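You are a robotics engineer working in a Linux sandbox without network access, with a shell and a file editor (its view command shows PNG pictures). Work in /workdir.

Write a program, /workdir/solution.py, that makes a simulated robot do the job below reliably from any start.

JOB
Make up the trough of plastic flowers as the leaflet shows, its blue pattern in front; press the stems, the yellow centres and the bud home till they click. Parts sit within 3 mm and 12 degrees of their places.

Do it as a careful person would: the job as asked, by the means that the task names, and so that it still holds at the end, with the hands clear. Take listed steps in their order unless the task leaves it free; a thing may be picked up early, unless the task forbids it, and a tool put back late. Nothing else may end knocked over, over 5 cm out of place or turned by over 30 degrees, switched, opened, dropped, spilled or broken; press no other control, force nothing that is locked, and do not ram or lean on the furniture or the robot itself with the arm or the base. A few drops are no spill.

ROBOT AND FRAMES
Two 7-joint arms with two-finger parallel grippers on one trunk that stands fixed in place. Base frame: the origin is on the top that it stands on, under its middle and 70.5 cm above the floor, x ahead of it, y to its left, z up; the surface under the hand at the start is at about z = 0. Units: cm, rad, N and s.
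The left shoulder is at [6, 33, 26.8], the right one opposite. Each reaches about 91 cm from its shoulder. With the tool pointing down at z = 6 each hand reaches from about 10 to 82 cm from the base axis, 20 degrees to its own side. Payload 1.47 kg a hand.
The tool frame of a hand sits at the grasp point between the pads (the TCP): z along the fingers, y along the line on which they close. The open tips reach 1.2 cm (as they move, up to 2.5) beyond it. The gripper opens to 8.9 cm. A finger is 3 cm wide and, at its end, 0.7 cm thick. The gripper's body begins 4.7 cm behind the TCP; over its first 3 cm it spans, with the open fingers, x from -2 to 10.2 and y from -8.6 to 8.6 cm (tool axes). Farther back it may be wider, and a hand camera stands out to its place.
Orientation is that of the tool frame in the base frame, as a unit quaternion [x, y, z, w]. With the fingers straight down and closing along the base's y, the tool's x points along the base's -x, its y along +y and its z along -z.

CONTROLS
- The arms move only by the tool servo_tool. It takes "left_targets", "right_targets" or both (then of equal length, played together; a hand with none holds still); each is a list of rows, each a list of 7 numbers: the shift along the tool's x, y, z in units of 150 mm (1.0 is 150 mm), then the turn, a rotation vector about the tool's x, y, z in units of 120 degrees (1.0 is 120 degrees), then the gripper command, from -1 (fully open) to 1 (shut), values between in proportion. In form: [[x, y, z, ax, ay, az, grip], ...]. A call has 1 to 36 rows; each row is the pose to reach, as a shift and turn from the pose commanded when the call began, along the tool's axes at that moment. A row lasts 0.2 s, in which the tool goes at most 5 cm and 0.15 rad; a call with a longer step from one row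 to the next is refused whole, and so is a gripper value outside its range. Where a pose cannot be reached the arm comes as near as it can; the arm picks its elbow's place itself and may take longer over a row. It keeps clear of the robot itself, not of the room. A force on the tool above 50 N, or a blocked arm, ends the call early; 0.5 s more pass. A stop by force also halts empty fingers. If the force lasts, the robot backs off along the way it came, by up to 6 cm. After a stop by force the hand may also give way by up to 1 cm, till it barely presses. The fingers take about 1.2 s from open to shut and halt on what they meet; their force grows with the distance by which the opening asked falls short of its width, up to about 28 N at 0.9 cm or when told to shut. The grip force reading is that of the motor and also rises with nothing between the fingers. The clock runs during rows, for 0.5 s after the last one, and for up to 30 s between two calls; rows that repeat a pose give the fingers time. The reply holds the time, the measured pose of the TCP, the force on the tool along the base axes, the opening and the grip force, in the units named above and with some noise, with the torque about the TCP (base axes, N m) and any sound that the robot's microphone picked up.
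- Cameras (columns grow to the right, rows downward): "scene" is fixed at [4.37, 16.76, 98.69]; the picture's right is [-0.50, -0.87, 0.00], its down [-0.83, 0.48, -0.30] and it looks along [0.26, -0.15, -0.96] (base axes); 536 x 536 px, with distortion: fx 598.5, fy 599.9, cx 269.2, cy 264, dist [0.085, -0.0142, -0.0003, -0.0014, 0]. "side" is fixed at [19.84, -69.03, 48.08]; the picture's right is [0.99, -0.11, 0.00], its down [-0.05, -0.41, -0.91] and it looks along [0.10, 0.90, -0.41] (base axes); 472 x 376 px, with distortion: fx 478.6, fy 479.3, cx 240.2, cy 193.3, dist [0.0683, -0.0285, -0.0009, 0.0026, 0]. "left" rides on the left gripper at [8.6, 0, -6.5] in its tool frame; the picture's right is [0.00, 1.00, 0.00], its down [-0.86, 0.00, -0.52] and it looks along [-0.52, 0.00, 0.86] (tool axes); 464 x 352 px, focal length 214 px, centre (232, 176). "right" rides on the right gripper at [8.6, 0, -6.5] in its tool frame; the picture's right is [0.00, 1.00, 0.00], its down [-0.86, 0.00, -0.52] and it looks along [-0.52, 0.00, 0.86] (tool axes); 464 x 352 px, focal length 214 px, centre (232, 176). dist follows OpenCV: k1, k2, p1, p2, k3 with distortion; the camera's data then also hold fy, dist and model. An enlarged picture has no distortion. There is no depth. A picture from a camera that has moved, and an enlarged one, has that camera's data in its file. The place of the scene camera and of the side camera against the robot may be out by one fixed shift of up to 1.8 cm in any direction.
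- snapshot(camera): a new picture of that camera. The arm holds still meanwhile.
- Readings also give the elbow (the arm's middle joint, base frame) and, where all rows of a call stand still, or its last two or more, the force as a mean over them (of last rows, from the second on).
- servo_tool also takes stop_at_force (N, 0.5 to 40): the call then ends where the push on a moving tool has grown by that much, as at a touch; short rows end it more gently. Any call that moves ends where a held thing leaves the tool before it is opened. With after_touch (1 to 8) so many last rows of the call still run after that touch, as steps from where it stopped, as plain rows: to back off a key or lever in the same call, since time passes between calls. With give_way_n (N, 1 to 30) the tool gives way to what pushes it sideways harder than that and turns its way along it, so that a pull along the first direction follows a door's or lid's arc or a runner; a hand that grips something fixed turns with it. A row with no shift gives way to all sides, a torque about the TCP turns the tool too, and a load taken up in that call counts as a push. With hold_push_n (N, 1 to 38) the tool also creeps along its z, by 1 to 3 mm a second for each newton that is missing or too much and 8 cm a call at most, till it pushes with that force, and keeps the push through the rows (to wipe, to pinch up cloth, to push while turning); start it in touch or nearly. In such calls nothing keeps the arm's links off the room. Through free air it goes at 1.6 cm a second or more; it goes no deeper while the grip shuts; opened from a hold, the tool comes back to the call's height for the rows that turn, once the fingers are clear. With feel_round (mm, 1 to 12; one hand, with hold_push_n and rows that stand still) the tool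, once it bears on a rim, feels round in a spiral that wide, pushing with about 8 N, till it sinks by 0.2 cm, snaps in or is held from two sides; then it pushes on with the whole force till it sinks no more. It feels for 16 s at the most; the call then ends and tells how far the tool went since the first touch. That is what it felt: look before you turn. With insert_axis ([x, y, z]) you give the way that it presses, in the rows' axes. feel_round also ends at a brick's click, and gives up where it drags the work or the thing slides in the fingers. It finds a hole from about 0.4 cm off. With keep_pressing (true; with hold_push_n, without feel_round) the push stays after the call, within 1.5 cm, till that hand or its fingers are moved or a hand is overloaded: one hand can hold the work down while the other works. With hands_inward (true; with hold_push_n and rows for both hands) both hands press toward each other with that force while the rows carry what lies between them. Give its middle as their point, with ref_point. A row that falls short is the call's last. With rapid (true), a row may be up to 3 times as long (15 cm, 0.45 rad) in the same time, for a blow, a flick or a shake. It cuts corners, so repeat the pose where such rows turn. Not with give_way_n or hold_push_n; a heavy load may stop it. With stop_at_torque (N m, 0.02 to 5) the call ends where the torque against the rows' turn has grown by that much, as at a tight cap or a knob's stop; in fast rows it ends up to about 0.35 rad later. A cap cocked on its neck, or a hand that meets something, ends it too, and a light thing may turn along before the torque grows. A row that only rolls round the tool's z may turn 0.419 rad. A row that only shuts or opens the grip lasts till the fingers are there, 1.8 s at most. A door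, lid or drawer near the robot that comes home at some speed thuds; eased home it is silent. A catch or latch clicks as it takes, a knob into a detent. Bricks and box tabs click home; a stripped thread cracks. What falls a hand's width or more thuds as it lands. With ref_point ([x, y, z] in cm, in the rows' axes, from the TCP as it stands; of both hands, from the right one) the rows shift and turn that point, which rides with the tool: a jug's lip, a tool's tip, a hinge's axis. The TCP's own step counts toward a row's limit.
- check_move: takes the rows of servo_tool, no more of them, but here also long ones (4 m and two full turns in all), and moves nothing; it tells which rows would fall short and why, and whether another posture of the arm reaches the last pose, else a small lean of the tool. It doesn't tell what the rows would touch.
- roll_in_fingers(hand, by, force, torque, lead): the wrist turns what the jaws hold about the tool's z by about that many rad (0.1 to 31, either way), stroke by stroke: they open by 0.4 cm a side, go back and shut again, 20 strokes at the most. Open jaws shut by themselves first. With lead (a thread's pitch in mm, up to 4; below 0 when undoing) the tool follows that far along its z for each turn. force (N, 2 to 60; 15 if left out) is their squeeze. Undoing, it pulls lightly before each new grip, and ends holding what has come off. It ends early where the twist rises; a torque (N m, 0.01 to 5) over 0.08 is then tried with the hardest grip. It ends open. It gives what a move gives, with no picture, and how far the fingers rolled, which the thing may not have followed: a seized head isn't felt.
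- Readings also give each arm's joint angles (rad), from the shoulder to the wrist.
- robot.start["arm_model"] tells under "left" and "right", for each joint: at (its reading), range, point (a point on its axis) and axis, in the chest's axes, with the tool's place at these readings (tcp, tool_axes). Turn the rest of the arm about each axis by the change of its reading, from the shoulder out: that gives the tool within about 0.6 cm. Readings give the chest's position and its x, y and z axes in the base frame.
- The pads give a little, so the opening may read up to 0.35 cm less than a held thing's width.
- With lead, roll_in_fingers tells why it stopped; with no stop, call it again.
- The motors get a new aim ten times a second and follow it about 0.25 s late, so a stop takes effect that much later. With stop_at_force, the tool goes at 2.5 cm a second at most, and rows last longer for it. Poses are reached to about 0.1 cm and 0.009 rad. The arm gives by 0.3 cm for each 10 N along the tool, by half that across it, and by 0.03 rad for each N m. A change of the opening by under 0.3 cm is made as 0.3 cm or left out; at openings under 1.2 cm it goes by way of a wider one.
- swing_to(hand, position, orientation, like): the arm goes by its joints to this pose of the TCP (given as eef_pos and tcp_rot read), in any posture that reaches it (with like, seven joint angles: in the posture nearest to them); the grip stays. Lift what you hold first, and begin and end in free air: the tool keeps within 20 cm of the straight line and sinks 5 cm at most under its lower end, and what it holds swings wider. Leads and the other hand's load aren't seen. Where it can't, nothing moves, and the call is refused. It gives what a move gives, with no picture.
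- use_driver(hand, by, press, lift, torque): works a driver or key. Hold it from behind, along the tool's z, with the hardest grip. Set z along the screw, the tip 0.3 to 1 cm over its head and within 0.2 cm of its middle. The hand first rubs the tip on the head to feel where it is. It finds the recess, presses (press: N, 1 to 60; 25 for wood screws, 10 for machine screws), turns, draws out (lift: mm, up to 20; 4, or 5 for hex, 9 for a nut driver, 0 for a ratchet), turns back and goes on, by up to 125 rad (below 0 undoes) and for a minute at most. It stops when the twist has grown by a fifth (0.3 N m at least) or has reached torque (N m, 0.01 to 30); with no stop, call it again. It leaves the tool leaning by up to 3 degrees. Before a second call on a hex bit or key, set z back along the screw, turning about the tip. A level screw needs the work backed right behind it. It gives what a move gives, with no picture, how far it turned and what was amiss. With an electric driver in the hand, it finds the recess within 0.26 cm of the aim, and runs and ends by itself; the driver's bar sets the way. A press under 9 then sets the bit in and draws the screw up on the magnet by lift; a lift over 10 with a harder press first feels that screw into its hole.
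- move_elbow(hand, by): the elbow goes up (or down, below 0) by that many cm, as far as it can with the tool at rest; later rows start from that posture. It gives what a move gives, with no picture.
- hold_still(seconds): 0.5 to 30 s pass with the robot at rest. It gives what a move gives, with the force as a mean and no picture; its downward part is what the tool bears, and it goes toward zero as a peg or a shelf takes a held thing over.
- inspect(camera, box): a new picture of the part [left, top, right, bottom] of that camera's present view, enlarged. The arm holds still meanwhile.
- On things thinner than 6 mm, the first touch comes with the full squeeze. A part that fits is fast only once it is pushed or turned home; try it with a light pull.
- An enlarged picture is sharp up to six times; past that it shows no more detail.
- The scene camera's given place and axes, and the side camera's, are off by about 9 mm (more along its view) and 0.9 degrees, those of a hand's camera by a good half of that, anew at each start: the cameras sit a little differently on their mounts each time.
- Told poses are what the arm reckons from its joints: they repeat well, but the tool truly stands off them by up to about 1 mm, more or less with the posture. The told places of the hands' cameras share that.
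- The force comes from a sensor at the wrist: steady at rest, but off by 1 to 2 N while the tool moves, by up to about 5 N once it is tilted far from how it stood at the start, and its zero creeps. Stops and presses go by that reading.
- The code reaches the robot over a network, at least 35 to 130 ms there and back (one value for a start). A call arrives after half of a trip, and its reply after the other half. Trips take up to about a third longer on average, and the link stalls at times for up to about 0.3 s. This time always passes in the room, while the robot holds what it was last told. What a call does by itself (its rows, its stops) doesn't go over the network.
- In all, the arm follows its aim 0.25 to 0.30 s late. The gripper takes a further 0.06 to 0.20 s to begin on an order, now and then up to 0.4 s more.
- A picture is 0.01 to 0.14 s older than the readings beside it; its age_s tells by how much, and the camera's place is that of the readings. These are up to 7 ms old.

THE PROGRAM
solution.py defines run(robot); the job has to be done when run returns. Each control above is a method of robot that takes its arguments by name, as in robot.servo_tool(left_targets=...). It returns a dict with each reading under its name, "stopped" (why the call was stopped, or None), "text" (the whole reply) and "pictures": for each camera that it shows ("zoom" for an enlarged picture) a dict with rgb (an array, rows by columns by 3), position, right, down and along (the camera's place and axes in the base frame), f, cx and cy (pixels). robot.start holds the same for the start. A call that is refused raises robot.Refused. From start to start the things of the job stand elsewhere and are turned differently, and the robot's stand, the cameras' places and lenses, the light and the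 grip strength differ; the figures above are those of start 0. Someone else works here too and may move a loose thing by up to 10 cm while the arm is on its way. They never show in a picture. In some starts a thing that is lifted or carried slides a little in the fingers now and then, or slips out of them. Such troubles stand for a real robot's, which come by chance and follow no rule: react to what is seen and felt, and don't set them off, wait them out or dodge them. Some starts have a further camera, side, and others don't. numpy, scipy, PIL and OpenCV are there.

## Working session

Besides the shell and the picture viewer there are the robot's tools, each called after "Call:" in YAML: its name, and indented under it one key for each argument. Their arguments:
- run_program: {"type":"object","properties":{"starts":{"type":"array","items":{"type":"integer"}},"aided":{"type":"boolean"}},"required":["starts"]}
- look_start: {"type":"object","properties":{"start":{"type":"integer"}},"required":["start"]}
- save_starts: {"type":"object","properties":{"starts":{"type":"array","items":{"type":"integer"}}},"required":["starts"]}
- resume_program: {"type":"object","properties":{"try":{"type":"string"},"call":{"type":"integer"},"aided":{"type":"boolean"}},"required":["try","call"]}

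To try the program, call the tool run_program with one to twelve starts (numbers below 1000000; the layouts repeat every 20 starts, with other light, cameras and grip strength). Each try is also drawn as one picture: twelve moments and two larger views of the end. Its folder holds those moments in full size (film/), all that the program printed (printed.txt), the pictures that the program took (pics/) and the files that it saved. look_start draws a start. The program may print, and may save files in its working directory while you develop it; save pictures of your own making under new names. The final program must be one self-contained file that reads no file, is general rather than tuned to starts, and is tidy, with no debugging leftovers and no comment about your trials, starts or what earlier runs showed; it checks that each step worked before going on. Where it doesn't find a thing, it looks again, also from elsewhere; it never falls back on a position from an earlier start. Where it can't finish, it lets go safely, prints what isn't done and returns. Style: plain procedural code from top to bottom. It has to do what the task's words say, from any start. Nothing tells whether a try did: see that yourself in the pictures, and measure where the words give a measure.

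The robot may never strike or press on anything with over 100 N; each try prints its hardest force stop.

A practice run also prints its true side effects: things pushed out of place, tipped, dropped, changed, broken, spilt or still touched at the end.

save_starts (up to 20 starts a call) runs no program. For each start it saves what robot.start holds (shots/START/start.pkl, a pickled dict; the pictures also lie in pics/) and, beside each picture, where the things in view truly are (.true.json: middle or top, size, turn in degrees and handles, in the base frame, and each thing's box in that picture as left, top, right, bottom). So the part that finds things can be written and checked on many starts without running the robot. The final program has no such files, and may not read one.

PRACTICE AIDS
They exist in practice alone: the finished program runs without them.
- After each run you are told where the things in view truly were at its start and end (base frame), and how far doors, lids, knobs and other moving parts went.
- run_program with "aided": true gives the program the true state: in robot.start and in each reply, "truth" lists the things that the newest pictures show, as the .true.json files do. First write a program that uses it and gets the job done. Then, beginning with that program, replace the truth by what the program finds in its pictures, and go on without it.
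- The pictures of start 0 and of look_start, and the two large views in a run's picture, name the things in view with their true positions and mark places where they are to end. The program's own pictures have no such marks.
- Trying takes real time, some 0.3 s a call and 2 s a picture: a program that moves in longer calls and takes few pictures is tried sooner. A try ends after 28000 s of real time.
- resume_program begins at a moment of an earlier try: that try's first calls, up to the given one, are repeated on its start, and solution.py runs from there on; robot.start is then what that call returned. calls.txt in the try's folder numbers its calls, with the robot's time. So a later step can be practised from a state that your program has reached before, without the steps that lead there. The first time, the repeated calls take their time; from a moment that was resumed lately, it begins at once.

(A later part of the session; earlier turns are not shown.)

```bash
cd /workdir; cat src/70_handle.py
```

```text
# ---------------------------------------------------------------- close looks

def move_things(things, old, new):
    step = new @ inv(old)
    for thing in things:
        thing['pose'] = step @ thing['pose']


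def vantages(hand, points, colour, ignored):
    """Two shifts of the hand from which its camera sees the points well and from different sides."""
    start, load = tool(hand), ARMS[hand]['load']
    around, middle = surroundings(hand, all_but()), points.mean(0)
    across = unit(start[:3, 1] * [1, 1, 0])
    shifts = np.array([a * across + b * np.cross(across, UP) + c * UP for a, b, c in product(range(-9, 10, 3), range(-12, 13, 4), (0, 3, 7))])
    shifts = shifts[hand_room([shifted(start, by) for by in shifts], carried_balls(hand), around, 1.5) > 1.2]
    things = [thing for thing in all_but(*ignored) if np.linalg.norm(middle_of(thing) - middle) < 28]
    others, twins = points_of(things), points_of([thing for thing in things if thing['colour'] == colour])
    held = np.zeros((0, 3)) if load is None else carry(start @ load['grasp'], SHAPES[load['kind']]['cloud'])
    scores, sights = [], []
    for by in shifts:
        view = view_from(hand, shifted(start, by))
        lens = eye(view)[:3, 3]
        seen = in_sight(view, points, np.vstack([others, held + by, lens + 0.4 * (twins - lens)])) & within(view, pixels(view, points)[0], 25)
        scores.append(seen.mean() - 0.012 * abs(np.linalg.norm(middle - lens) - 13) - 0.006 * np.linalg.norm(by))
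        sights.append(unit(middle - lens))
    pairs = sorted(combinations(np.argsort(scores)[-60:], 2),
                   key=lambda pair: -sum(scores[k] for k in pair) - 1.2 * min(np.linalg.norm(sights[pair[0]] - sights[pair[1]]), 0.55))
    free = cache(lambda k: can_glide(hand, [shifted(start, shifts[k])], around))
    return next(([shifts[k] for k in pair] for pair in pairs if all(map(free, pair))), [np.zeros(3)])


def look_round(hand, points, colour, ignored=(), margin=1.2, watched=None):
    """Enlarged views of the points from two sides; the hand comes back to where it was."""
    start, views = tool(hand), []
    watched = points if watched is None else watched
    for by in vantages(hand, watched[::len(watched) // 60 + 1], colour, ignored):
        if views and not can_glide(hand, [shifted(start, by)], surroundings(hand, all_but())):
            glide(hand, start, pace=2)
        glide(hand, shifted(start, by), pace=2)
        check_grip(hand)
        views.append(look(hand, points, margin))
    glide(hand, start, pace=2)
    return views


def examine(hand, thing):
    """Measure a loose part closely where it was last seen, and make sure that it is still there."""
    kind, colour, form = thing['kind'], thing['colour'], SHAPES[thing['kind']]
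    points = points_of([thing])[:-1]
    points = points[points[:, 2] > ground(points) - 0.1]
    views = look_round(hand, points, colour, [thing])
    blind, others = without(views, colour, thing)
    if kind in RODS and tilt(thing['pose']) < 20:
        pose, share = fit(form, colour, thing['pose'], blind, others, doubt=(0.3, 0.3, 0.2, 2, 2, 15), reaches=(0.5, 0.3, 0.2, 0.12, 0.08))
    elif points[:, 2].min() > BOARD_TOP + SOIL + 1:
        pose, share = fit(form, colour, thing['pose'], views, others, doubt=(0.2, 0.2, 0.2, 5, 5, 15), reaches=NEAR, any_edge=True)
    else:
        pose, share = settled(kind, colour, thing['pose'], blind, others)
        if share < 0.85 or kind == 'centre':
            pose, share = max((pose, share), identify([kind], colour, middle_of(thing), blind, others)[1:], key=lambda result: result[1])
    note('examine', thing, pose, share, blind)
    if share < 0.6:
        forget(thing)
        raise Trouble(f'the {colour} {kind} is not where it was')
    thing['pose'] = pose


def sits_well(hand, thing):
    """Look at a part that has been put in its place, and tell whether it is well within the leaflet's limits."""
    kind, colour, hole = thing['kind'], thing['colour'], thing['hole']
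    goal, entry = seat(kind, hole)
    views, others = look_round(hand, points_of([thing])[:-1], colour, [thing]), points_of(all_but(thing))
    pose, share = on_stem(kind, colour, hole, views, others, [0], [0])
    if share < 0.8:
        other, found = on_stem(kind, colour, hole, views, others, np.arange(0, entry + 0.6, 0.5), range(0, SHAPES[kind]['period'], 15))
        pose, share = (other, found) if found > share + 0.08 else (pose, share)
    note('examine', thing, pose, share, views)
    if share < 0.5:
        forget(thing)
        raise Trouble(f'the {colour} {kind} is not in its place')
    thing['pose'], off = pose, inv(goal) @ pose
    note('seat', thing, goal)
    return abs(off[2, 3]) < 0.3 + 0.2 * (kind in CLICKING) and tilt(off) < 10 and abs(wrapped(heading(off), SHAPES[kind]['period'])) < 9


def measure_holes(hand, hole):
    """Bring the trough's pose up to date from the rings round its empty holes, above all this one."""
    trough = the_trough()
    guess, empty = trough['pose'], [k for k in range(len(HOLES)) if not seated(k)]
    ring = level_grid(carry(guess, HOLES[hole])[:2], (1.1, 1.1), 0.55, guess[2, 3] + SOIL + 0.4).reshape(-1, 3)
    views = look_round(hand, carry(guess, HOLES[empty]), None, margin=2.8, watched=ring)
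    seen = [(view, k, spot) for view in views for k, spot in ring_spots(view, guess) if k in empty]
    if hole not in [k for _, k, _ in seen]:
        raise Trouble('the hole in the trough was not found')

    def misses(x):
        pose = nudged(guess, np.r_[x[:3], 0, 0, x[3]])
        gaps = [(pixels(view, carry(pose, HOLES[k]))[0] - spot) / view['f'] * (1500 if k == hole else 400) for view, k, spot in seen]
        return np.r_[np.ravel(gaps), x / [2, 2, 0.1, 0.02]]

    solved = least_squares(misses, np.zeros(4), loss='soft_l1')
    note('holes', trough, nudged(guess, np.r_[solved.x[:3], 0, 0, solved.x[3]]), abs(solved.fun).max(), views)
    move_things([trough, *seated()], guess, nudged(guess, np.r_[solved.x[:3], 0, 0, solved.x[3]]))


def measure_pin(hand, hole):
    """Bring the pose of this hole's stem, and of what is on it, up to date from the pin at its top."""
    stem = seated(hole)[0]
    form = SHAPES[stem['kind']]
    top = frame(form['height'] * UP)
    pin = carry(stem['pose'] @ top, np.linspace(0, -2, 12)[:, None] * UP)
    views, others = without(look_round(hand, pin, 'green', [stem], margin=2.2), 'green', stem)
    pose, share = fit(form, 'green', stem['pose'], views, others, doubt=(0.3, 0.3, 0.15, 0.2, 0.2, 0.01), pivot=top,
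                      reaches=(0.5, 0.3, 0.2, 0.12, 0.08))
    note('pin', stem, pose, share, views)
    if share < 0.4:
        raise Trouble('the top of the stem was not found')
    move_things(seated(hole), stem['pose'] @ top, frame((pose @ top)[:3, 3], stem['pose'][:3, :3]))


def measure_grasp(hand):
    """See how the part sits in the fingers now. The grip squashes a leaf a little; any part may have slid down or swivelled."""
    check_grip(hand)
    load = ARMS[hand]['load']
    kind, colour, taken = load['kind'], load['colour'], load['taken']
    rod, down = kind in RODS, -tool(hand)[2, :3] * [1, 0, 1]
    squash = np.clip(opening(hand) / load['width'], 0.7, 1) if kind == 'leaf' else 1
    form = dict(SHAPES[kind], points=carry(inv(taken) @ frame(axes=np.diag([1, squash, 1])) @ taken, SHAPES[kind]['points']))
    pivot = inv(taken) @ frame(carry(taken, GRIPS[kind][0] * UP)) @ turned('y', np.degrees(np.arctan2(down[0], down[2])))

    def seen(guesses, doubt):
        view = look(hand, np.vstack([carry(tool(hand) @ guess, form['points']) for guess in guesses]))
        views = [in_tool(blind_to(view, [thing for thing in all_but() if thing['colour'] == colour]))]
        manner = {} if rod else dict(reaches=NEAR, stretch=0.02, any_edge=True)
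        return max(((*fit(form, colour, guess, views, doubt=doubt, pivot=pivot, **manner), views) for guess in guesses), key=lambda result: result[1])

    sideways = 0.03 if kind in CLICKING else 0.1
    grasp, share, views = seen([taken], (0.03, sideways, 0.1, 0.5, 3, 3) if rod else (0.01, sideways, 0.1, 0.5, 0.3, 8))
    note('grasp', dict(load, pose=load['grasp']), grasp, share, views, form)
    if share < (0.93 if rod else 0.85):
        slides = product(np.arange(0, 6, 0.7), [0]) if rod else product(np.arange(0, 1.7, 0.4), (0, -15, 15, -30, 30, -50, 50))
        pose, found, views = seen([taken @ pivot @ frame(drop * UP) @ turned('y', swivel) @ inv(pivot) for drop, swivel in slides],
                                  (0.1, sideways, 0.3, 0.5, 4 if rod else 10, 8))
        note('grasp', dict(load, pose=load['grasp']), pose, found, views, form)
        if found > max(share + 0.07, 0.55 if rod else 0.75):
            grasp, share, load['taken'] = pose, found, pose
    if share < (0.25 if rod else 0.5):
        raise Trouble(f'the {colour} {kind} is not in the fingers as it should be')
    load['grasp'] = grasp if share > (0.5 if rod else 0.7) else taken


# ---------------------------------------------------------------- picking up and putting in place

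def rise_clear(hand):
    """Go straight up till the hand and what it holds are in the clear."""
    rises = np.arange(0, 21.)
    room = hand_room([shifted(tool(hand), rise * UP) for rise in rises], carried_balls(hand), surroundings(hand, all_but()), IN_THE_CLEAR)
    rise = rises[room.argmax()]
    if rise:
        slide(hand, min(rise, 2) * UP, pace=0.5, stop_at_force=15)
    if rise > 2:
        slide(hand, (rise - 2) * UP, pace=1.0)


def hover(hand, poses, gap=None):
    """Go to the first of the poses that lead to a stance. A stance that the robot then declines is left out of later plans."""
    reached = go_to(hand, poses, gap)
    if not reached:
        NOW['shunned'][roughly(hand, poses[-1])] += 99
    return reached


def pick_up(plan, goal):
    """Take a part as planned, or as a close look at it shows to be better; returns the plan that was followed."""
    thing, near = plan['thing'], None
    for _ in range(6):
        hand, hold, (pose, *way) = plan['hand'], plan['hold'], plan['way']
        if (hand == near and apart(tool(hand), way[-1])[1] < 35 and can_glide(hand, way[-1:], surroundings(hand, all_but()), 0.6)
                and in_reach(hand, [*way[::-1], pose])):
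            break
        near = hand if hover(hand, [*way[::-1], pose], hold['open']) else None
        if near:
            examine(hand, thing)
        plan = choose_plan(thing, goal, near)
        if not plan:
            raise Trouble(f"there is no hold for the {thing['colour']} {thing['kind']}")
    else:
        raise Trouble(f"no hold for the {thing['kind']} could be settled on")
    ARMS[hand]['gap'] = hold['open']
    glide(hand, way[-1], pace=2, rest=2)
    for stop, pace in [(stop, 0.5) for stop in way[:-1]] + [(shifted(pose, UP), 0.5), (pose, 0.2)]:
        if glide(hand, stop, pace=pace, stop_at_force=5)['stopped'] and apart(tool(hand), pose)[0] > 0.25:
            NOW['shunned'][roughly(hand, pose)] += 8
            raise Trouble(f"the fingers met something on their way to the {thing['kind']}")
    if apart(tool(hand), pose)[0] > 0.4:
        NOW['shunned'][roughly(hand, pose)] += 99
        raise Trouble(f"the {hand} hand fell short of the {thing['kind']}")
    set_gap(hand, 0 if thing['kind'] in CLICKING else hold['width'] - 0.55)
    if not gripping(hand) and ARMS[hand]['gap']:
        set_gap(hand, ARMS[hand]['gap'] - 0.35)
    grasp = centred(thing['kind'], inv(tool(hand)) @ thing['pose'])[0]
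    note('grip', hand, plan, thing)
    thing.update(grasp=grasp, taken=grasp, handy=False, width=hold['width'], open=hold['open'])
    ARMS[hand]['load'] = thing
    for stop in way:
        glide(hand, stop, pace=0.5, stop_at_force=15)
    measure_grasp(hand)
    rise_clear(hand)
    return plan


def carry_over(hand, options):
    """Bring what the hand holds to hang over the best of these stances, and return that stance."""
    load, around = ARMS[hand]['load'], surroundings(hand, all_but())
    for _ in range(4):
        way = best_stance(hand, load, options, around, {})[1]
        if not way:
            break
        poses = [shifted(way[0], rise * UP) for rise in np.arange(0, way[1][2, 3] - way[0][2, 3] + 4.1)]
        if hover(hand, [poses[hand_room(poses, carried_balls(hand), around, IN_THE_CLEAR).argmax()], *way[::-1]]):
            return way[0]
    raise Trouble(f"the {load['kind']} cannot be brought to its place in this hold")


def let_go(hand):
    """Open as far as there is room for, up to the opening that went round the part."""
    load, around = ARMS[hand]['load'], surroundings(hand, all_but())
    gaps = np.linspace(load['open'], load['width'] + LET_GO, 4)
    load['pose'] = tool(hand) @ load['grasp']
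    set_gap(hand, next((gap for gap in gaps if hand_room([tool(hand)], hand_balls(gap), around)[0] > 0.2), gaps[-1]))
    ARMS[hand]['load'] = None


def put_down(hand):
    """Put what the hand holds on a free spot, upright if the hold allows."""
    load = ARMS[hand]['load']
    kind = load['kind']
    pose = carry_over(hand, resting_stances(load, free_spots(load), surroundings(hand, all_but())))
    glide(hand, shifted(pose, UP), pace=0.5, stop_at_force=4)
    glide(hand, shifted(pose, -0.1 * UP), pace=0.1, stop_at_force=2.5)
    let_go(hand)
    if tilt(load['pose']) < (45 if kind in CLICKING else 100):
        load['pose'] = resting(kind, frame(load['pose'][:3, 3]) @ turned('z', heading(load['pose'])))
    note('down', hand, load)
    rise_clear(hand)


def thread(hand, final, entry, well_on, push):
    """Lower the held part over its pin or into its hole, which it meets at the height entry above the final pose.

    Where it catches, it is lifted a little and tried again slightly aside; below well_on it finds its own way.
    """
    along = unit(np.cross(final[:3, 1], UP))
    height = entry + 0.5
    for a, b in ((0, 0), (1, 0), (-1, 0), (0, 1), (0, -1), (1, 1), (-1, -1), (1, -1), (-1, 1), (2, 0), (-2, 0)):
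        aim = shifted(final, (0.14 if height > entry else 0.07) * (a * along + b * np.cross(along, UP)))
        glide(hand, shifted(aim, height * UP), pace=0.5, stop_at_force=5, rest=2)
        for depth, pace in ((max(height - 1.3, -0.1), 0.1), (-0.1, 0.25)):
            if tool(hand)[2, 3] - final[2, 3] > depth + 0.1 and glide(hand, shifted(aim, depth * UP), pace=pace, stop_at_force=push)['stopped']:
                break
        left = tool(hand)[2, 3] - final[2, 3]
        note('thread', hand, (a, b), left, entry, aim)
        if left < 0.35 or max(left, height - 0.5) < well_on:
            return
        height = left + 0.5
        slide(hand, 0.5 * UP)
    raise Trouble('the part does not go on')


def push_home(hand):
    """Push straight down in short steps, against the arm's sideways give, till there is a click; returns whether there was."""
    start, before, clicks = tool(hand), force(hand)[2], NOW['clicks']
    for steps in range(16):
        if NOW['clicks'] > clicks or force(hand)[2] - before > HARDEST_PUSH or start[2, 3] - tool(hand)[2, 3] > 1.0:
            break
        slide(hand, (start - tool(hand))[:3, 3] * [0.8, 0.8, 0] - 0.28 * UP)
    note('push', hand, start, before, steps, NOW['clicks'] > clicks)
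    for _ in range(3):
        if force(hand)[2] - before > 4:
            slide(hand, (start - tool(hand))[:3, 3] * [1, 1, 0] + 0.055 * (force(hand)[2] - before) * UP)
    return NOW['clicks'] > clicks


def press(thing):
    """Press a stem, a centre or the bud with the shut finger tips till it clicks, or has thrice not given way any further."""
    head = frame(-SHAPES['centre']['height'] * UP)
    top = frame(carry(thing['pose'], SHAPES[thing['kind']]['height'] * UP)) @ head
    hold = dict(kind='centre', grasp=frame(tip_reach(0) * UP) @ inv(downward(0)) @ head, width=0.3, open=0.3)
    plans = []
    for hand in HANDS:
        around = surroundings(hand, all_but(thing), parked=True)
        cost, way = best_stance(hand, hold, taking_stances(hold, top, around), around, {})
        plans.append((cost + 4 * is_parked(hand), hand, way))
    _, hand, way = min(plans, key=lambda plan: plan[0])
    if not way:
        raise Trouble(f"no hand can get on top of the {thing['kind']}")
    pose = way[0]
    if not hover(hand, [shifted(pose, 3 * UP), pose], 0):
        raise Trouble(f"the {hand} hand cannot get on top of the {thing['kind']}")
    for rise, pace in ((0.9, 0.5), (-1.0, 0.15)):
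        if glide(hand, shifted(pose, rise * UP), pace=pace, stop_at_force=3)['stopped']:
            break
    touch = tool(hand)[2, 3] - pose[2, 3]
    note('touch', round(touch, 2), force(hand))
    if -0.6 < touch < (FOOT_DEPTH if thing['kind'] in RODS else 0.6):
        thing['presses'] += touch < 0.3
        thing['home'] = push_home(hand) or thing['presses'] > 2
    slide(hand, 4 * UP, pace=1.0)
    if touch <= -0.6:
        forget(thing)
    if not thing['home']:
        raise Trouble(f"the {thing['kind']} has not clicked home")
    thing['pose'] = seat(thing['kind'], thing['hole'])[0]
```

```bash
cd /workdir; cat src/80_job.py; cat dev/t11.py dev/log.py dev/mkx.sh
```

```text
# ---------------------------------------------------------------- the job

def holding_hand():
    return next((hand for hand in HANDS if ARMS[hand]['load'] is not None), None)


def put_on(hand, hole):
    """Put what the hand holds in its seat and let go."""
    load = ARMS[hand]['load']
    kind, drop = load['kind'], GRIPS[load['kind']][4] + 0.3
    carry_over(hand, seating_stances(load, seat(kind, hole)[0], surroundings(hand, all_but()), drop))
    (measure_holes if kind in RODS else measure_pin)(hand, hole)
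    measure_grasp(hand)
    goal, entry = seat(kind, hole)
    options = [(cost + apart(pose, tool(hand))[1] / 3, pose) for cost, pose in seating_stances(load, goal, surroundings(hand, all_but()), drop)
               if apart(pose, tool(hand))[1] < 25]
    if not options:
        raise Trouble(f'the {kind} has turned in the fingers')
    final = min(options, key=lambda option: option[0])[1]
    raised = (final @ load['grasp'])[2, 3] - goal[2, 3]
    glide(hand, shifted(final, max(tool(hand)[2, 3] - final[2, 3], entry - raised + 1.2) * UP), pace=1.0)
    clicks = NOW['clicks']
    thread(hand, final, entry - raised, entry - raised - (PIN + 0.9 if kind == 'leaf' else 1.0), 7 if kind in CLICKING else 3)
    let_go(hand)
    load.update(hole=hole, pose=goal, presses=0, home=NOW['clicks'] > clicks)
    rise_clear(hand)


def fetch(kind, colour, hole):
    """Get such a part into a hold that suits its seat; returns the hand. A part that lies high is in the way, and goes first."""
    goal = seat(kind, hole)[0]
    parts = [thing for thing in loose_parts() if (thing['kind'], thing['colour']) == (kind, colour)]
    for _ in range(5):
        plans = [plan for plan in (choose_plan(thing, goal) for thing in parts) if plan]
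        if not plans:
            raise Trouble(f'no {colour} {kind} is in sight and within reach')
        plan = pick_up(min(plans, key=lambda plan: plan['cost'] - 4 * middle_of(plan['thing'])[2]), goal)
        if plan['direct']:
            return plan['hand']
        put_down(plan['hand'])
        parts = [plan['thing']]
    raise Trouble(f'the {colour} {kind} could not be got into a hold that suits its place')


def bring_out(thing):
    """Move a part to a free spot while that can be done: a centre, to stand it up; any part that the flowers would put out of reach."""
    turn = max(k for k, line in enumerate(LEAFLET) if line[0] == thing['kind'])
    gone = [kind for kind, _, _ in LEAFLET[:turn] if kind != thing['kind']]
    while not thing.get('handy') and thing.setdefault('moves', 0) < 4:
        then = [other for other in all_but(thing) if 'hole' in other or other['kind'] not in gone] + still_to_come(LEAFLET[:turn])
        thing['handy'] = (thing['kind'] != 'centre' or tilt(thing['pose']) < 30) and bool(choose_plan(thing, None, others=then))
        plan = None if thing['handy'] else choose_plan(thing, None)
        if not plan:
            return
        thing['moves'] += 1
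        hand = pick_up(plan, None)['hand']
        put_down(hand)
        examine(hand, thing)


def fit_part(kind, colour, hole):
    """Do one line of the leaflet, or what is left of it. A part that sits badly counts as loose again, if a hand can get it."""
    if not in_place(kind, hole):
        put_on(holding_hand() or fetch(kind, colour, hole), hole)
    thing = in_place(kind, hole)
    if kind not in RODS and not sits_well(min(HANDS, key=is_parked), thing):
        if choose_plan(thing, None):
            del thing['hole']
            raise Trouble(f'the {colour} {kind} does not sit as it should')
        print(f'The {colour} {kind} of hole {hole + 1} may not sit as it should, and no hand can get at it.')
    if kind in CLICKING and not thing['home']:
        press(thing)


def take_stock():
    """Look over the whole bench anew: drop what is no longer where it was, and search for what is missing."""
    views = []
    for hand in HANDS[::-1]:
        places = go_to_lookouts(hand)
        if ARMS[hand]['load'] is None:
            set_gap(hand, WIDEST)
        for x, y in places:
            glide(hand, lookout(hand, x, y))
            views.append(look(hand, half_of_bench(hand, x), 0))
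    trough = the_trough()
    pose, score = find_trough(views, points_of(seated()))
    pose = min((pose, pose @ turned('z', 180)), key=lambda twin: apart(twin, trough['pose'])[1])
    note('trough', pose[:3, 3], heading(pose), score, trough['pose'][:3, 3])
    if score > 13 and np.dot(apart(pose, trough['pose']), [1, 0.15]) > 0.9:
        move_things([trough, *seated()], trough['pose'], pose)
    for thing in loose_parts():
        blind, others = without(views, thing['colour'], thing)
        share = fit(SHAPES[thing['kind']], thing['colour'], thing['pose'], blind, others, doubt=(0.1, 0.1, 0.1, 3, 3, 3), reaches=(0.3, 0.2))[1]
        if share < 0.35:
            note('gone', thing['kind'], thing['colour'], share)
            forget(thing)
    known = len(THINGS)
    find_rods(views)
    find_parts(views)
    note('found', [(thing['kind'], thing['colour'], middle_of(thing), round(tilt(thing['pose']))) for thing in THINGS[known:]], missing())


def recover(line, failures):
    """Get clear after a setback. A part that is wanted stays in the hand for a second try."""
    for hand in HANDS:
        if ARMS[hand]['load'] is not None and not gripping(hand):
            forget(ARMS[hand]['load'])
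            ARMS[hand]['load'] = None
        rise_clear(hand)
        load = ARMS[hand]['load']
        if load is not None and load['kind'] not in RODS and (failures % 2 == 0 or (load['kind'], load['colour']) != line[:2]):
            put_down(hand)
    if missing() or failures > 1:
        take_stock()


def do_line(line):
    """Try a line of the leaflet till it is done, or has failed too often; returns which."""
    for failures in range(7):
        NOW['whim'] = 2. * max(failures - 1, 0)
        try:
            if failures:
                recover(line, failures)
            if failures < 3 and not holding_hand() and not in_place(line[0], line[2]):
                for thing in loose_parts():
                    if thing['kind'] not in RODS + line[:1]:
                        bring_out(thing)
            fit_part(*line)
            return True
        except SETBACKS as trouble:
            note('TROUBLE', trouble)
            print(f'{line[1]} {line[0]}: {trouble}')
    return False


def find_everything():
    """Survey the bench, anew and from other places if that fails."""
    for failures in range(4):
        NOW['whim'] = 2. * failures
        try:
            survey()
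            break
        except SETBACKS as trouble:
            note('TROUBLE', trouble)
            print(f'survey: {trouble}')
    else:
        raise Trouble('the things on the bench were not found')
    note('missing', missing())
    if missing():
        NOW['whim'] = 4.
        with suppress(*SETBACKS):
            take_stock()


def leave_off():
    """Set down whatever is still held, on a free spot or else straight below, and take the hands away."""
    for hand in HANDS:
        with suppress(*SETBACKS):
            rise_clear(hand)
            if ARMS[hand]['load'] is not None:
                put_down(hand)
        if ARMS[hand]['load'] is not None:
            for _ in range(5):
                if slide(hand, -10 * UP, pace=0.4, stop_at_force=3)['stopped']:
                    break
            let_go(hand)
            slide(hand, 10 * UP, pace=1.0, stop_at_force=8)
    for hand in HANDS:
        with suppress(*SETBACKS):
            park(hand)


def run(robot):
    for state in (NOW, ARMS, THINGS):
        state.clear()
    NOW.update(robot=robot, read=robot.start, settled=True, clicks=0, whim=0., shunned=Counter(), chance=np.random.default_rng(0))
    done = []
    try:
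        get_ready()
        find_everything()
        for k, line in enumerate(LEAFLET):
            if all(below in done for below in LEAFLET[:k] if below[2] == line[2]):
                done += [line] * do_line(line)
                if holding_hand():
                    leave_off()
        leave_off()
    except SETBACKS as trouble:
        print(f'Stopped: {trouble}.')
    for kind, colour, hole in LEAFLET:
        if (kind, colour, hole) not in done:
            print(f'Not done: the {colour} {kind} of hole {hole + 1}.')
import traceback
_run=run
def run(robot):
    try: _run(robot);say('END swings',NOW.get('swings'))
    except Exception: say(traceback.format_exc()[-900:]);print(traceback.format_exc()[-300:])
    finally: finish()

import pickle,time
LOG=[];CALLS=[];_order=order
def order(control,**a):
    try: r=_order(control,**a)
    except Trouble as e:
        say('REFUSED',str(e)[:330],*([joints_now(a['hand']),np.array(a['like'])] if 'like' in a else []));raise
    if 'left_eef_pos' in r: CALLS.append((control,a,{k:v for k,v in r.items() if k not in('pictures','truth','arm_model')}))
    extra=[l for l in r.get('text','').split('\n') if l and not l.startswith(('left_','right_','chest','time','left joints','right joints','heard','picture','zoom'))]
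    if control=='swing_to' and (r['stopped'] or abs(joints_now(a['hand'])-a['like']).max()>0.25): say('SWING',r['stopped'],joints_now(a['hand']),np.array(a['like']))
    extra=[l for l in extra if 'hardest' not in l and 'so far' not in l]
    if control=='check_move' and 'short' in r['text']: say('CHECK',r['text'][:200],tool(list(a)[0][:-8])[:3,3])
    if control=='swing_to': NOW['swings']=NOW.get('swings',0)+1
    if control=='servo_tool' and extra and not (r['stopped'] and 'force' in r['stopped'] and 'stop_at_force' in a): say('TEXT',r['stopped'],str(extra)[:260])
    if any(l.startswith('heard') for l in r.get('text','').split('\n')): say([l for l in r['text'].split('\n') if l.startswith('heard')])
    if control in('snapshot','inspect'):
        d=dict(list(r['pictures'].values())[0] if control=='snapshot' else r['pictures']['zoom']);d['tag']=NOW.get('tag','');d['hand']=a['camera'];d['truth']=r.get('truth')
        d['read']={k:v for k,v in NOW['read'].items() if k not in('pictures','text','truth','arm_model')}
        d['jpg']=cv2.imencode('.jpg',d.pop('rgb'),[1,97,cv2.IMWRITE_JPEG_SAMPLING_FACTOR,cv2.IMWRITE_JPEG_SAMPLING_FACTOR_444])[1];LOG.append(d)
    return r
def dump(): pickle.dump(LOG,open('log.pkl','wb'))
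def attempt(f,*a,**k):
    try: f(*a,**k);return True
    except Trouble as e: print('FAIL',str(e)[:200])
def brief(tag,hand):
    r=NOW['read'];extra=[l for l in r['text'].split('\n') if l and not l.startswith(('left_','right_','chest','time','left joints','right joints','stopped in'))]
    print(tag,round(r['time'],1),np.array(r[hand+'_eef_pos']),'F',np.array(r[hand+'_contact_force']),'gap',round(r[hand+'_finger_gap'],2),r[hand+'_grasp_force'],(r['stopped'] or '')[:40],extra or '')
def watch(hand,P,dist,yaw,lean,up=-8.):
    R=downward(yaw,lean);a=np.radians(31.2+up);pose=shifted(R,np.array(P)-carry(R,[8.6,0,-6.5]+dist*np.array([-np.sin(a),0,np.cos(a)])))
    if hand_room([pose],carried_balls(hand),surroundings(hand,all_but()))[0]<1: raise Trouble('no room')
    go_to(hand,[pose])
np.set_printoptions(suppress=True,linewidth=200,precision=2)
NOTES=open('notes.txt','w') if __import__('os').getcwd()!='/workdir' else None
VIEWS=[]
def say(*a): print(f"{NOW['read']['time']:.0f}",*a,file=NOTES,flush=True)
def _lean(P): return round(np.degrees(np.arctan2(P[2,0],-P[2,2])))
def _yaw(P): return round(np.degrees(np.arctan2(P[0,1],-P[1,1])))%360
def _shot(tag,views,form,pose,old):
    ims=[]
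    for v in views:
        im=np.ascontiguousarray(np.clip(v['smooth'][:,:,::-1],0,255).astype(np.uint8))
        if 'blind' in v: im[::3,::3][v['blind'][::3,::3]>0]=(255,0,0)
        for u in pixels(v,carry(pose,outline(v,form,pose,160)[0]))[0]: cv2.circle(im,tuple(np.round(u*8).astype(int).tolist()),6,(255,255,255),-1,cv2.LINE_AA,3)
        cv2.putText(im,f"{NOW['read']['time']:.0f} {tag}",(3,14),0,0.5,(0,255,255),1);ims.append(im)
    for k,im in enumerate(ims): cv2.imwrite(f"n_{NOW['read']['time']:06.1f}_{tag.split()[0]}_{k}.jpg",im)
    VIEWS.append(dict(tag=tag,time=NOW['read']['time'],n=len(LOG),pose=pose,old=old,things=[{k:v for k,v in t.items()} for t in THINGS],load={h:ARMS[h]['load'] and dict(ARMS[h]['load']) for h in HANDS}))
def note(what,*a):
    if what in('examine','pin','holes','grasp'):
        t,pose,share,views=a[:4];tag=f"{what}-{t['kind']} s{share:.2f}"
        if pose is None: say(tag);return
        m=SHAPES[t['kind']]['middle'] if what!='pin' else SHAPES[t['kind']]['height']*UP
        if what=='grasp': m=0*m
        d=carry(pose,m)-carry(t['pose'],m);r=np.degrees(Rotation.from_matrix(pose[:3,:3]@t['pose'][:3,:3].T).as_rotvec())
        say(tag,carry(pose,m),'d',d,'r',r.round(0),f"T{tilt(pose):.0f}" if what=='examine' else f"gap {opening(views[0]['hand'])}" if what=='grasp' else '');_shot(tag,views,a[4] if len(a)>4 else SHAPES[t['kind']],pose,t['pose'])
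    elif what=='grip':
        h,p,t=a;say('GRIP',t['kind'],t['colour'],h,f"c{p['cost']:.0f} lean {_lean(tool(h))} yaw {_yaw(tool(h))} w{p['hold']['width']:.2f} gap {opening(h)} F{NOW['read'][h+'_grasp_force']}",force(h),'off',(tool(h)-p['way'][0])[:3,3],'seat' if p['direct'] else 'stage')
    elif what=='thread':
        h,o,left,entry,aim=a;say('thread',o,f'left {left:.2f} entry {entry:.2f} lean {_lean(aim)} yaw {_yaw(aim)}','off',(tool(h)-aim)[:2,3],force(h))
    elif what=='push':
        h,s,b,n,c=a;say('push',n,c,force(h),(tool(h)-s)[:3,3])
    elif what=='down':
        h,t=a;say('down',t['pose'][:3,3],f'lean {_lean(tool(h))} yaw {_yaw(tool(h))}',force(h))
    elif what=='seat':
        t,g=a;o=inv(g)@t['pose'];say('SEAT',t['kind'],t['hole'],o[:3,3],f"T{tilt(o):.0f} spin {wrapped(heading(o),SHAPES[t['kind']]['period']):.0f}",t.get('home'))
    elif what=='TROUBLE' and not isinstance(a[0],Trouble): say(what,__import__('traceback').format_exc()[-700:])
    else: say(what,*a)
def finish():
    LOG.append(dict(tag='end',arms={h:(ARMS[h]['mount'],ARMS[h].get('cast')) for h in HANDS},bench=NOW.get('bench'),views=VIEWS,things=THINGS,calls=CALLS));dump()
#!/bin/bash
cd /workdir; cat src/*.py dev/log.py dev/$1.py > solution.py; python -m py_compile solution.py
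```

```bash
cd /workdir; ls runs/032_start0 runs/032_start0/pics | head -40; cat runs/032_start0/notes.txt | cut -c1-260 | head -70; cat dev/t17.py; cat dev/r17.py
```

```text
runs/032_start0:
calls.txt
film
film.png
log.pkl
notes.txt
pics
printed.txt
probe.pkl
solution.py

runs/032_start0/pics:
000_left.json
000_left.png
000_right.json
000_right.png
000_scene.json
000_scene.png
000_side.json
000_side.png
020_left.json
020_left.png
021_scene.json
021_scene.png
44 parked [-1.12 -0.2  -0.09  1.3  -0.03  2.    0.03]
51 CHECK right hand would fall short: row 4, 5, 6, 7, 8, 9, 10, 11, 12, 13, 14, 15, 16, 17, 18, 19, 20, 21, 22, 23, 24, 25, 26, 27, 28, 29, 30, 31, 32, 33, 34, 35, 36 (row 4: the arm would meet the other arm;  [26.01 18.06 32.02]
51 CHECK right hand would fall short: row 14, 15, 16, 17, 18, 19, 20, 21, 22, 23, 24, 25, 26, 27, 28, 29, 30, 31, 32, 33, 34, 35, 36 (row 14: the arm would meet the other arm; short by 0.4 cm and 0.0 rad; no c [26.01 18.06 32.02]
51 CHECK right hand would fall short: row 13, 14, 15, 16, 17, 18, 19, 20, 21, 22, 23, 24, 25, 26, 27, 28, 29, 30, 31, 32, 33, 34, 35, 36 (row 13: the arm would meet the other arm; short by 0.4 cm and 0.0 rad;  [26.01 18.06 32.02]
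51 CHECK right hand would fall short: row 21, 22, 23, 24, 25, 26, 27, 28, 29, 30, 31, 32, 33, 34, 35, 36 (row 21: the arm would meet the other arm; short by 0.4 cm and 0.0 rad; no clear posture reaches the las [26.01 18.06 32.02]
51 CHECK right hand would fall short: row 21, 22, 23, 24, 25, 26, 27, 28, 29, 30, 31, 32, 33, 34, 35, 36 (row 21: the arm would meet the robot's body; short by 0.5 cm and 0.0 rad; no clear posture reaches the  [26.01 18.06 32.02]
56 CHECK right hand would fall short: row 4, 5, 6, 7, 8, 9, 10, 11, 12, 13, 14, 15, 16, 17, 18, 19, 20, 21, 22, 23, 24, 25, 26, 27, 28, 29, 30, 31, 32, 33, 34, 35, 36 (row 4: the arm would meet the other arm;  [25.97 17.94 32.  ]
56 CHECK right hand would fall short: row 12, 13, 14, 15, 16, 17, 18, 19, 20, 21, 22, 23, 24, 25, 26, 27, 28, 29, 30, 31, 32, 33, 34, 35, 36 (row 12: the arm would meet the other arm; short by 0.4 cm and 0.0 r [25.97 17.94 32.  ]
56 CHECK right hand would fall short: row 12, 13, 14, 15, 16, 17, 18, 19, 20, 21, 22, 23, 24, 25, 26, 27, 28, 29, 30, 31, 32, 33, 34, 35, 36 (row 12: the arm would meet the other arm; short by 0.4 cm and 0.0 r [25.97 17.94 32.  ]
56 CHECK right hand would fall short: row 20, 21, 22, 23, 24, 25, 26, 27, 28, 29, 30, 31, 32, 33, 34, 35, 36 (row 20: the arm would meet the robot's body; short by 0.6 cm and 0.0 rad; no clear posture reaches  [25.97 17.94 32.  ]
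56 CHECK right hand would fall short: row 19, 20, 21, 22, 23, 24, 25, 26, 27, 28, 29, 30, 31, 32, 33, 34, 35, 36 (row 19: the arm would meet the robot's body; short by 0.5 cm and 0.0 rad; no clear posture reac [25.97 17.94 32.  ]
60 CHECK right hand would fall short: row 6, 7, 8, 9, 10, 11, 12, 13, 14, 15, 16, 17, 18, 19, 20, 21, 22, 23, 24, 25, 26, 27, 28, 29, 30, 31, 32, 33, 34, 35, 36 (row 6: the arm would meet the other arm; short  [25.99 17.99 32.06]
60 CHECK right hand would fall short: row 11, 12, 13, 14, 15, 16, 17, 18, 19, 20, 21, 22, 23, 24, 25, 26, 27, 28, 29, 30, 31, 32, 33, 34, 35, 36 (row 11: the arm would meet the robot's body; short by 0.3 cm an [25.99 17.99 32.06]
60 CHECK right hand would fall short: row 13, 14, 15, 16, 17, 18, 19, 20, 21, 22, 23, 24, 25, 26, 27, 28, 29, 30, 31, 32, 33, 34, 35, 36 (row 13: the arm would meet the other arm; short by 0.4 cm and 0.0 rad;  [25.99 17.99 32.06]
60 CHECK right hand would fall short: row 14, 15, 16, 17, 18, 19, 20, 21, 22, 23, 24, 25, 26, 27, 28, 29, 30, 31, 32, 33, 34, 35, 36 (row 14: the arm would meet the robot's body; short by 0.3 cm and 0.0 rad; n [25.99 17.99 32.06]
60 CHECK right hand would fall short: row 20, 21, 22, 23, 24, 25, 26, 27, 28, 29, 30, 31, 32, 33, 34, 35, 36 (row 20: the arm would meet the robot's body; short by 0.7 cm and 0.0 rad; no clear posture reaches  [25.99 17.99 32.06]
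64 CHECK right hand would fall short: row 1, 2, 3, 4, 5, 6, 7, 8, 9, 10, 11, 12, 13, 14, 15, 16, 17, 18, 19, 20, 21, 22, 23, 24, 25, 26, 27, 28, 29, 30, 31, 32, 33, 34, 35, 36 (row 1: the arm would meet the ot [26.   17.98 31.95]
64 CHECK right hand would fall short: row 14, 15, 16, 17, 18, 19, 20, 21, 22, 23, 24, 25, 26, 27, 28, 29, 30, 31, 32, 33, 34, 35, 36 (row 14: the arm would meet the other arm; short by 0.4 cm and 0.0 rad; no c [26.   17.98 31.95]
64 CHECK right hand would fall short: row 10, 11, 12, 13, 14, 15, 16, 17, 18, 19, 20, 21, 22, 23, 24, 25, 26, 27, 28, 29, 30, 31, 32, 33, 34, 35, 36 (row 10: the arm would meet the robot's body; short by 0.6 c [26.   17.98 31.95]
64 CHECK right hand would fall short: row 19, 20, 21, 22, 23, 24, 25, 26, 27, 28, 29, 30, 31, 32, 33, 34, 35, 36 (row 19: the arm would meet the robot's body; short by 0.4 cm and 0.0 rad; no clear posture reac [26.   17.98 31.95]
64 CHECK right hand would fall short: row 19, 20, 21, 22, 23, 24, 25, 26, 27, 28, 29, 30, 31, 32, 33, 34, 35, 36 (row 19: the arm would meet the robot's body; short by 0.4 cm and 0.0 rad; no clear posture reac [26.   17.98 31.95]
72 CHECK right hand would fall short: row 1, 2, 3, 4, 5, 6, 7, 8, 9, 10, 11, 12, 13, 14, 15, 16, 17, 18, 19, 20, 21, 22, 23, 24, 25, 26, 27, 28, 29, 30, 31, 32, 33, 34, 35, 36 (row 1: the arm would meet the ot [26.04 17.98 31.95]
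72 CHECK right hand would fall short: row 1, 2, 3, 4, 5, 6, 7, 8, 9, 10, 11, 12, 13, 14, 15, 16, 17, 18, 19, 20, 21, 22, 23, 24, 25, 26, 27, 28, 29, 30, 31, 32, 33, 34, 35, 36 (row 1: the arm would meet the ot [26.04 17.98 31.95]
72 CHECK right hand would fall short: row 1, 2, 3, 4, 5, 6, 7, 8, 9, 10, 11, 12, 13, 14, 15, 16, 17, 18, 19, 20, 21, 22, 23, 24, 25, 26, 27, 28, 29, 30, 31, 32, 33, 34, 35, 36 (row 1: the arm would meet the ot [26.04 17.98 31.95]
72 CHECK right hand would fall short: row 1, 2, 3, 4, 5, 6, 7, 8, 9, 10, 11, 12, 13, 14, 15, 16, 17, 18, 19, 20, 21, 22, 23, 24, 25, 26, 27, 28, 29, 30, 31, 32, 33, 34, 35, 36 (row 1: the arm would meet the ot [26.04 17.98 31.95]
72 CHECK right hand would fall short: row 18, 19, 20, 21, 22, 23, 24, 25, 26, 27, 28, 29, 30, 31, 32, 33, 34, 35, 36 (row 18: the arm would meet the robot's body; short by 0.3 cm and 0.0 rad; no clear posture  [26.04 17.98 31.95]
80 CHECK right hand would fall short: row 6, 7, 8, 9, 10, 11, 12, 13, 14, 15, 16, 17, 18, 19, 20, 21, 22, 23, 24, 25, 26, 27, 28, 29, 30, 31, 32, 33, 34, 35, 36 (row 6: the arm would meet the other arm; short  [25.85 18.06 32.11]
80 CHECK right hand would fall short: row 13, 14, 15, 16, 17, 18, 19, 20, 21, 22, 23, 24, 25, 26, 27, 28, 29, 30, 31, 32, 33, 34, 35, 36 (row 13: the arm would meet the other arm; short by 0.3 cm and 0.0 rad;  [25.85 18.06 32.11]
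80 CHECK right hand would fall short: row 13, 14, 15, 16, 17, 18, 19, 20, 21, 22, 23, 24, 25, 26, 27, 28, 29, 30, 31, 32, 33, 34, 35, 36 (row 13: the arm would meet the other arm; short by 0.4 cm and 0.0 rad;  [25.85 18.06 32.11]
80 CHECK right hand would fall short: row 18, 19, 20, 21, 22, 23, 24, 25, 26, 27, 28, 29, 30, 31, 32, 33, 34, 35, 36 (row 18: the arm would meet the robot's body; short by 0.5 cm and 0.0 rad; no clear posture  [25.85 18.06 32.11]
80 CHECK right hand would fall short: row 19, 20, 21, 22, 23, 24, 25, 26, 27, 28, 29, 30, 31, 32, 33, 34, 35, 36 (row 19: the arm would meet the robot's body; short by 0.4 cm and 0.0 rad; no clear posture reac [25.85 18.06 32.11]
84 CHECK right hand would fall short: row 5, 6, 7, 8, 9, 10, 11, 12, 13, 14, 15, 16, 17, 18, 19, 20, 21, 22, 23, 24, 25, 26, 27, 28, 29, 30, 31, 32, 33, 34, 35, 36 (row 5: the arm would meet the other arm; sho [26.1  17.97 31.97]
84 CHECK right hand would fall short: row 12, 13, 14, 15, 16, 17, 18, 19, 20, 21, 22, 23, 24, 25, 26, 27, 28, 29, 30, 31, 32, 33, 34, 35, 36 (row 12: the arm would meet the robot's body; short by 0.5 cm and 0. [26.1  17.97 31.97]
84 CHECK right hand would fall short: row 12, 13, 14, 15, 16, 17, 18, 19, 20, 21, 22, 23, 24, 25, 26, 27, 28, 29, 30, 31, 32, 33, 34, 35, 36 (row 12: the arm would meet the other arm; short by 0.5 cm and 0.0 r [26.1  17.97 31.97]
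84 CHECK right hand would fall short: row 15, 16, 17, 18, 19, 20, 21, 22, 23, 24, 25, 26, 27, 28, 29, 30, 31, 32, 33, 34, 35, 36 (row 15: the arm would meet the robot's body; short by 0.5 cm and 0.0 rad; no cl [26.1  17.97 31.97]
84 CHECK right hand would fall short: row 19, 20, 21, 22, 23, 24, 25, 26, 27, 28, 29, 30, 31, 32, 33, 34, 35, 36 (row 19: the arm would meet the robot's body; short by 0.6 cm and 0.0 rad; no clear posture reac [26.1  17.97 31.97]
107 CHECK right hand would fall short: row 4, 5, 6, 7, 8, 9, 10, 11, 12, 13, 14, 15, 16, 17, 18, 19, 20, 21, 22, 23, 24, 25, 26, 27, 28, 29, 30, 31, 32, 33, 34, 35, 36 (row 4: the arm would meet the other arm;  [25.99 17.91 32.  ]
107 CHECK right hand would fall short: row 11, 12, 13, 14, 15, 16, 17, 18, 19, 20, 21, 22, 23, 24, 25, 26, 27, 28, 29, 30, 31, 32, 33, 34, 35, 36 (row 11: the arm would meet the other arm; short by 0.4 cm and 0 [25.99 17.91 32.  ]
107 CHECK right hand would fall short: row 13, 14, 15, 16, 17, 18, 19, 20, 21, 22, 23, 24, 25, 26, 27, 28, 29, 30, 31, 32, 33, 34, 35, 36 (row 13: the arm would meet the other arm; short by 0.5 cm and 0.0 rad;  [25.99 17.91 32.  ]
107 CHECK right hand would fall short: row 15, 16, 17, 18, 19, 20, 21, 22, 23, 24, 25, 26, 27, 28, 29, 30, 31, 32, 33, 34, 35, 36 (row 15: the arm would meet the robot's body; short by 0.3 cm and 0.0 rad; no cl [25.99 17.91 32.  ]
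107 CHECK right hand would fall short: row 21, 22, 23, 24, 25, 26, 27, 28, 29, 30, 31, 32, 33, 34, 35, 36 (row 21: the arm would meet the robot's body; short by 0.5 cm and 0.0 rad; no clear posture reaches the  [25.99 17.91 32.  ]
112 CHECK right hand would fall short: row 5, 6, 7, 8, 9, 10, 11, 12, 13, 14, 15, 16, 17, 18, 19, 20, 21, 22, 23, 24, 25, 26, 27, 28, 29, 30, 31, 32, 33, 34, 35, 36 (row 5: the arm would meet the other arm; sho [26.01 17.99 31.99]
112 CHECK right hand would fall short: row 13, 14, 15, 16, 17, 18, 19, 20, 21, 22, 23, 24, 25, 26, 27, 28, 29, 30, 31, 32, 33, 34, 35, 36 (row 13: the arm would meet the other arm; short by 0.4 cm and 0.0 rad;  [26.01 17.99 31.99]
112 CHECK right hand would fall short: row 13, 14, 15, 16, 17, 18, 19, 20, 21, 22, 23, 24, 25, 26, 27, 28, 29, 30, 31, 32, 33, 34, 35, 36 (row 13: the arm would meet the other arm; short by 0.6 cm and 0.0 rad;  [26.01 17.99 31.99]
112 CHECK right hand would fall short: row 20, 21, 22, 23, 24, 25, 26, 27, 28, 29, 30, 31, 32, 33, 34, 35, 36 (row 20: the arm would meet the other arm; short by 0.3 cm and 0.0 rad; no clear posture reaches the [26.01 17.99 31.99]
112 CHECK right hand would fall short: row 26, 27, 28, 29, 30, 31, 32, 33, 34, 35, 36 (row 26: the arm would meet the robot's body; short by 0.6 cm and 0.0 rad; no clear posture reaches the last pose from here) [26.01 17.99 31.99]
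137 back 2
import traceback,re
def run(robot):
    NOW.update(robot=robot, read=robot.start, settled=True, clicks=0, whim=0., shunned=Counter(), chance=np.random.default_rng(0))
    R=[]
    try:
        get_ready();park('right');park('left');look('left');order('snapshot',camera='scene');say('parked',joints_now('left'))
        hand='right'
        for yaw in range(0,360,40):
            P=shifted(downward(yaw),[26,18,32])
            try:
                if not go_to(hand,[P],4.5): say(hand,yaw,'no');continue
            except Trouble as e: say(hand,yaw,e);continue
            for z,ang,out in ((2.5,-10,0),(2.5,-10,8),(2.5,-35,8),(2.5,-10,18),(2.5,-35,28)):
                u=np.array([np.cos(np.radians(ang)),np.sin(np.radians(ang)),0]);A=frame(axes=Rotation.from_rotvec(np.radians(out)*np.cross(UP,u)).as_matrix())@downward(yaw)
                ps=[shifted(A,[24,24,z])]+[shifted(A,[6,33,z]+u*d) for d in np.linspace(18,4.4,35)]
                t=order('check_move',**rows_for(hand,inv(tool(hand))@ps))['text']
                R.append((hand,yaw,z,(ang,out),ps,t,joints_now('left'),joints_now('right')))
        go_to_lookouts('left');say('back',NOW.get('swings'))
    except Exception: say(traceback.format_exc()[-900:])
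    pickle.dump(R,open('probe.pkl','wb'));finish()
from lib import *
import re
L,E=replay('runs/031_start1');R=pickle.load(open('runs/031_start1/probe.pkl','rb'))
def gaps(hand,q,qo,gap=4.):
    other=HANDS[hand=='left'];P=arm_points(hand,q)[0];b=hand_balls(gap);H=carry(tool_at(hand,q),b[:,:3])
    A=np.vstack([np.c_[P,ARM_BALLS[:,3],ARM_LINK],np.c_[H,b[:,3],np.full(len(b),7)]])
    x,y,z=ARMS['left']['shoulder'];col=np.array(chain([(x, y, 0), (x, y, 4), (x, y, 8)], 7.2) + chain([(x, y, 13), (x, y, z - 6)], 6.0))
    O=np.vstack([np.c_[arm_points(other,qo)[0],ARM_BALLS[:,3],ARM_LINK],np.c_[carry(tool_at(other,qo),b[:,:3]),b[:,3],np.full(len(b),7)]])
    out=''
    for name,B,keep in (('col',np.c_[col,np.zeros(len(col))],A[:,4]>=3),('other',O,A[:,4]>0),('own',A[A[:,4]==1],A[:,4]>=4)):
        g=cdist(A[keep,:3],B[:,:3])-A[keep,3:4]-B[:,3];i,j=np.unravel_index(g.argmin(),g.shape)
        T=inv(tool_at(hand,q));out+=f' {name} {g[i,j]:.1f} L{A[keep][i,4]:.0f}{carry(T,A[keep][i,:3]).round(0)} at {carry(T,B[j,:3]+B[j,3]*unit(A[keep][i,:3]-B[j,:3])).round(0)}' if g[i,j]<4.5 else ''
    return out
for hand,yaw,z,ang,ps,t,ql,qr in R:
    m=re.search(r'\(row (\d+): ([^;]*)',t);k=int(m[1])-1
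    if 'body' not in m[2] and 'other' not in m[2] or hand=='left' and (ang or yaw%90): continue
    q0,qo=(ql,qr) if hand=='left' else (qr,ql)
    q=led(hand,q0,straight(tool_at(hand,q0),ps[0],2)+straight(ps[0],ps[1],2)+ps[1:k+1])[-1,0]
    print(hand,yaw,z,ang,m[2][-10:],gaps(hand,q,qo))
n=0
for c,a,r in E['calls']:
    if 'other arm' in r['text'] and n<12:
        n+=1;print(r['time'],re.search(r'short by [^)]*',r['text'])[0],gaps('right',np.array(r['right_joint angles']),np.array(r['left_joint angles'])),np.array(r['left_joint angles']))
for s in (64,70,67):
  L,E=replay(f'runs/030_start{s}')
  for c,a,r in E['calls']:
    if "robot's body" in r['text']: print(s,r['time'],re.search(r'short by [^)]*',r['text'])[0],np.array(r['left_joint angles']),gaps('left',np.array(r['left_joint angles']),np.array(r['right_joint angles']),r['left_finger_gap']))
```

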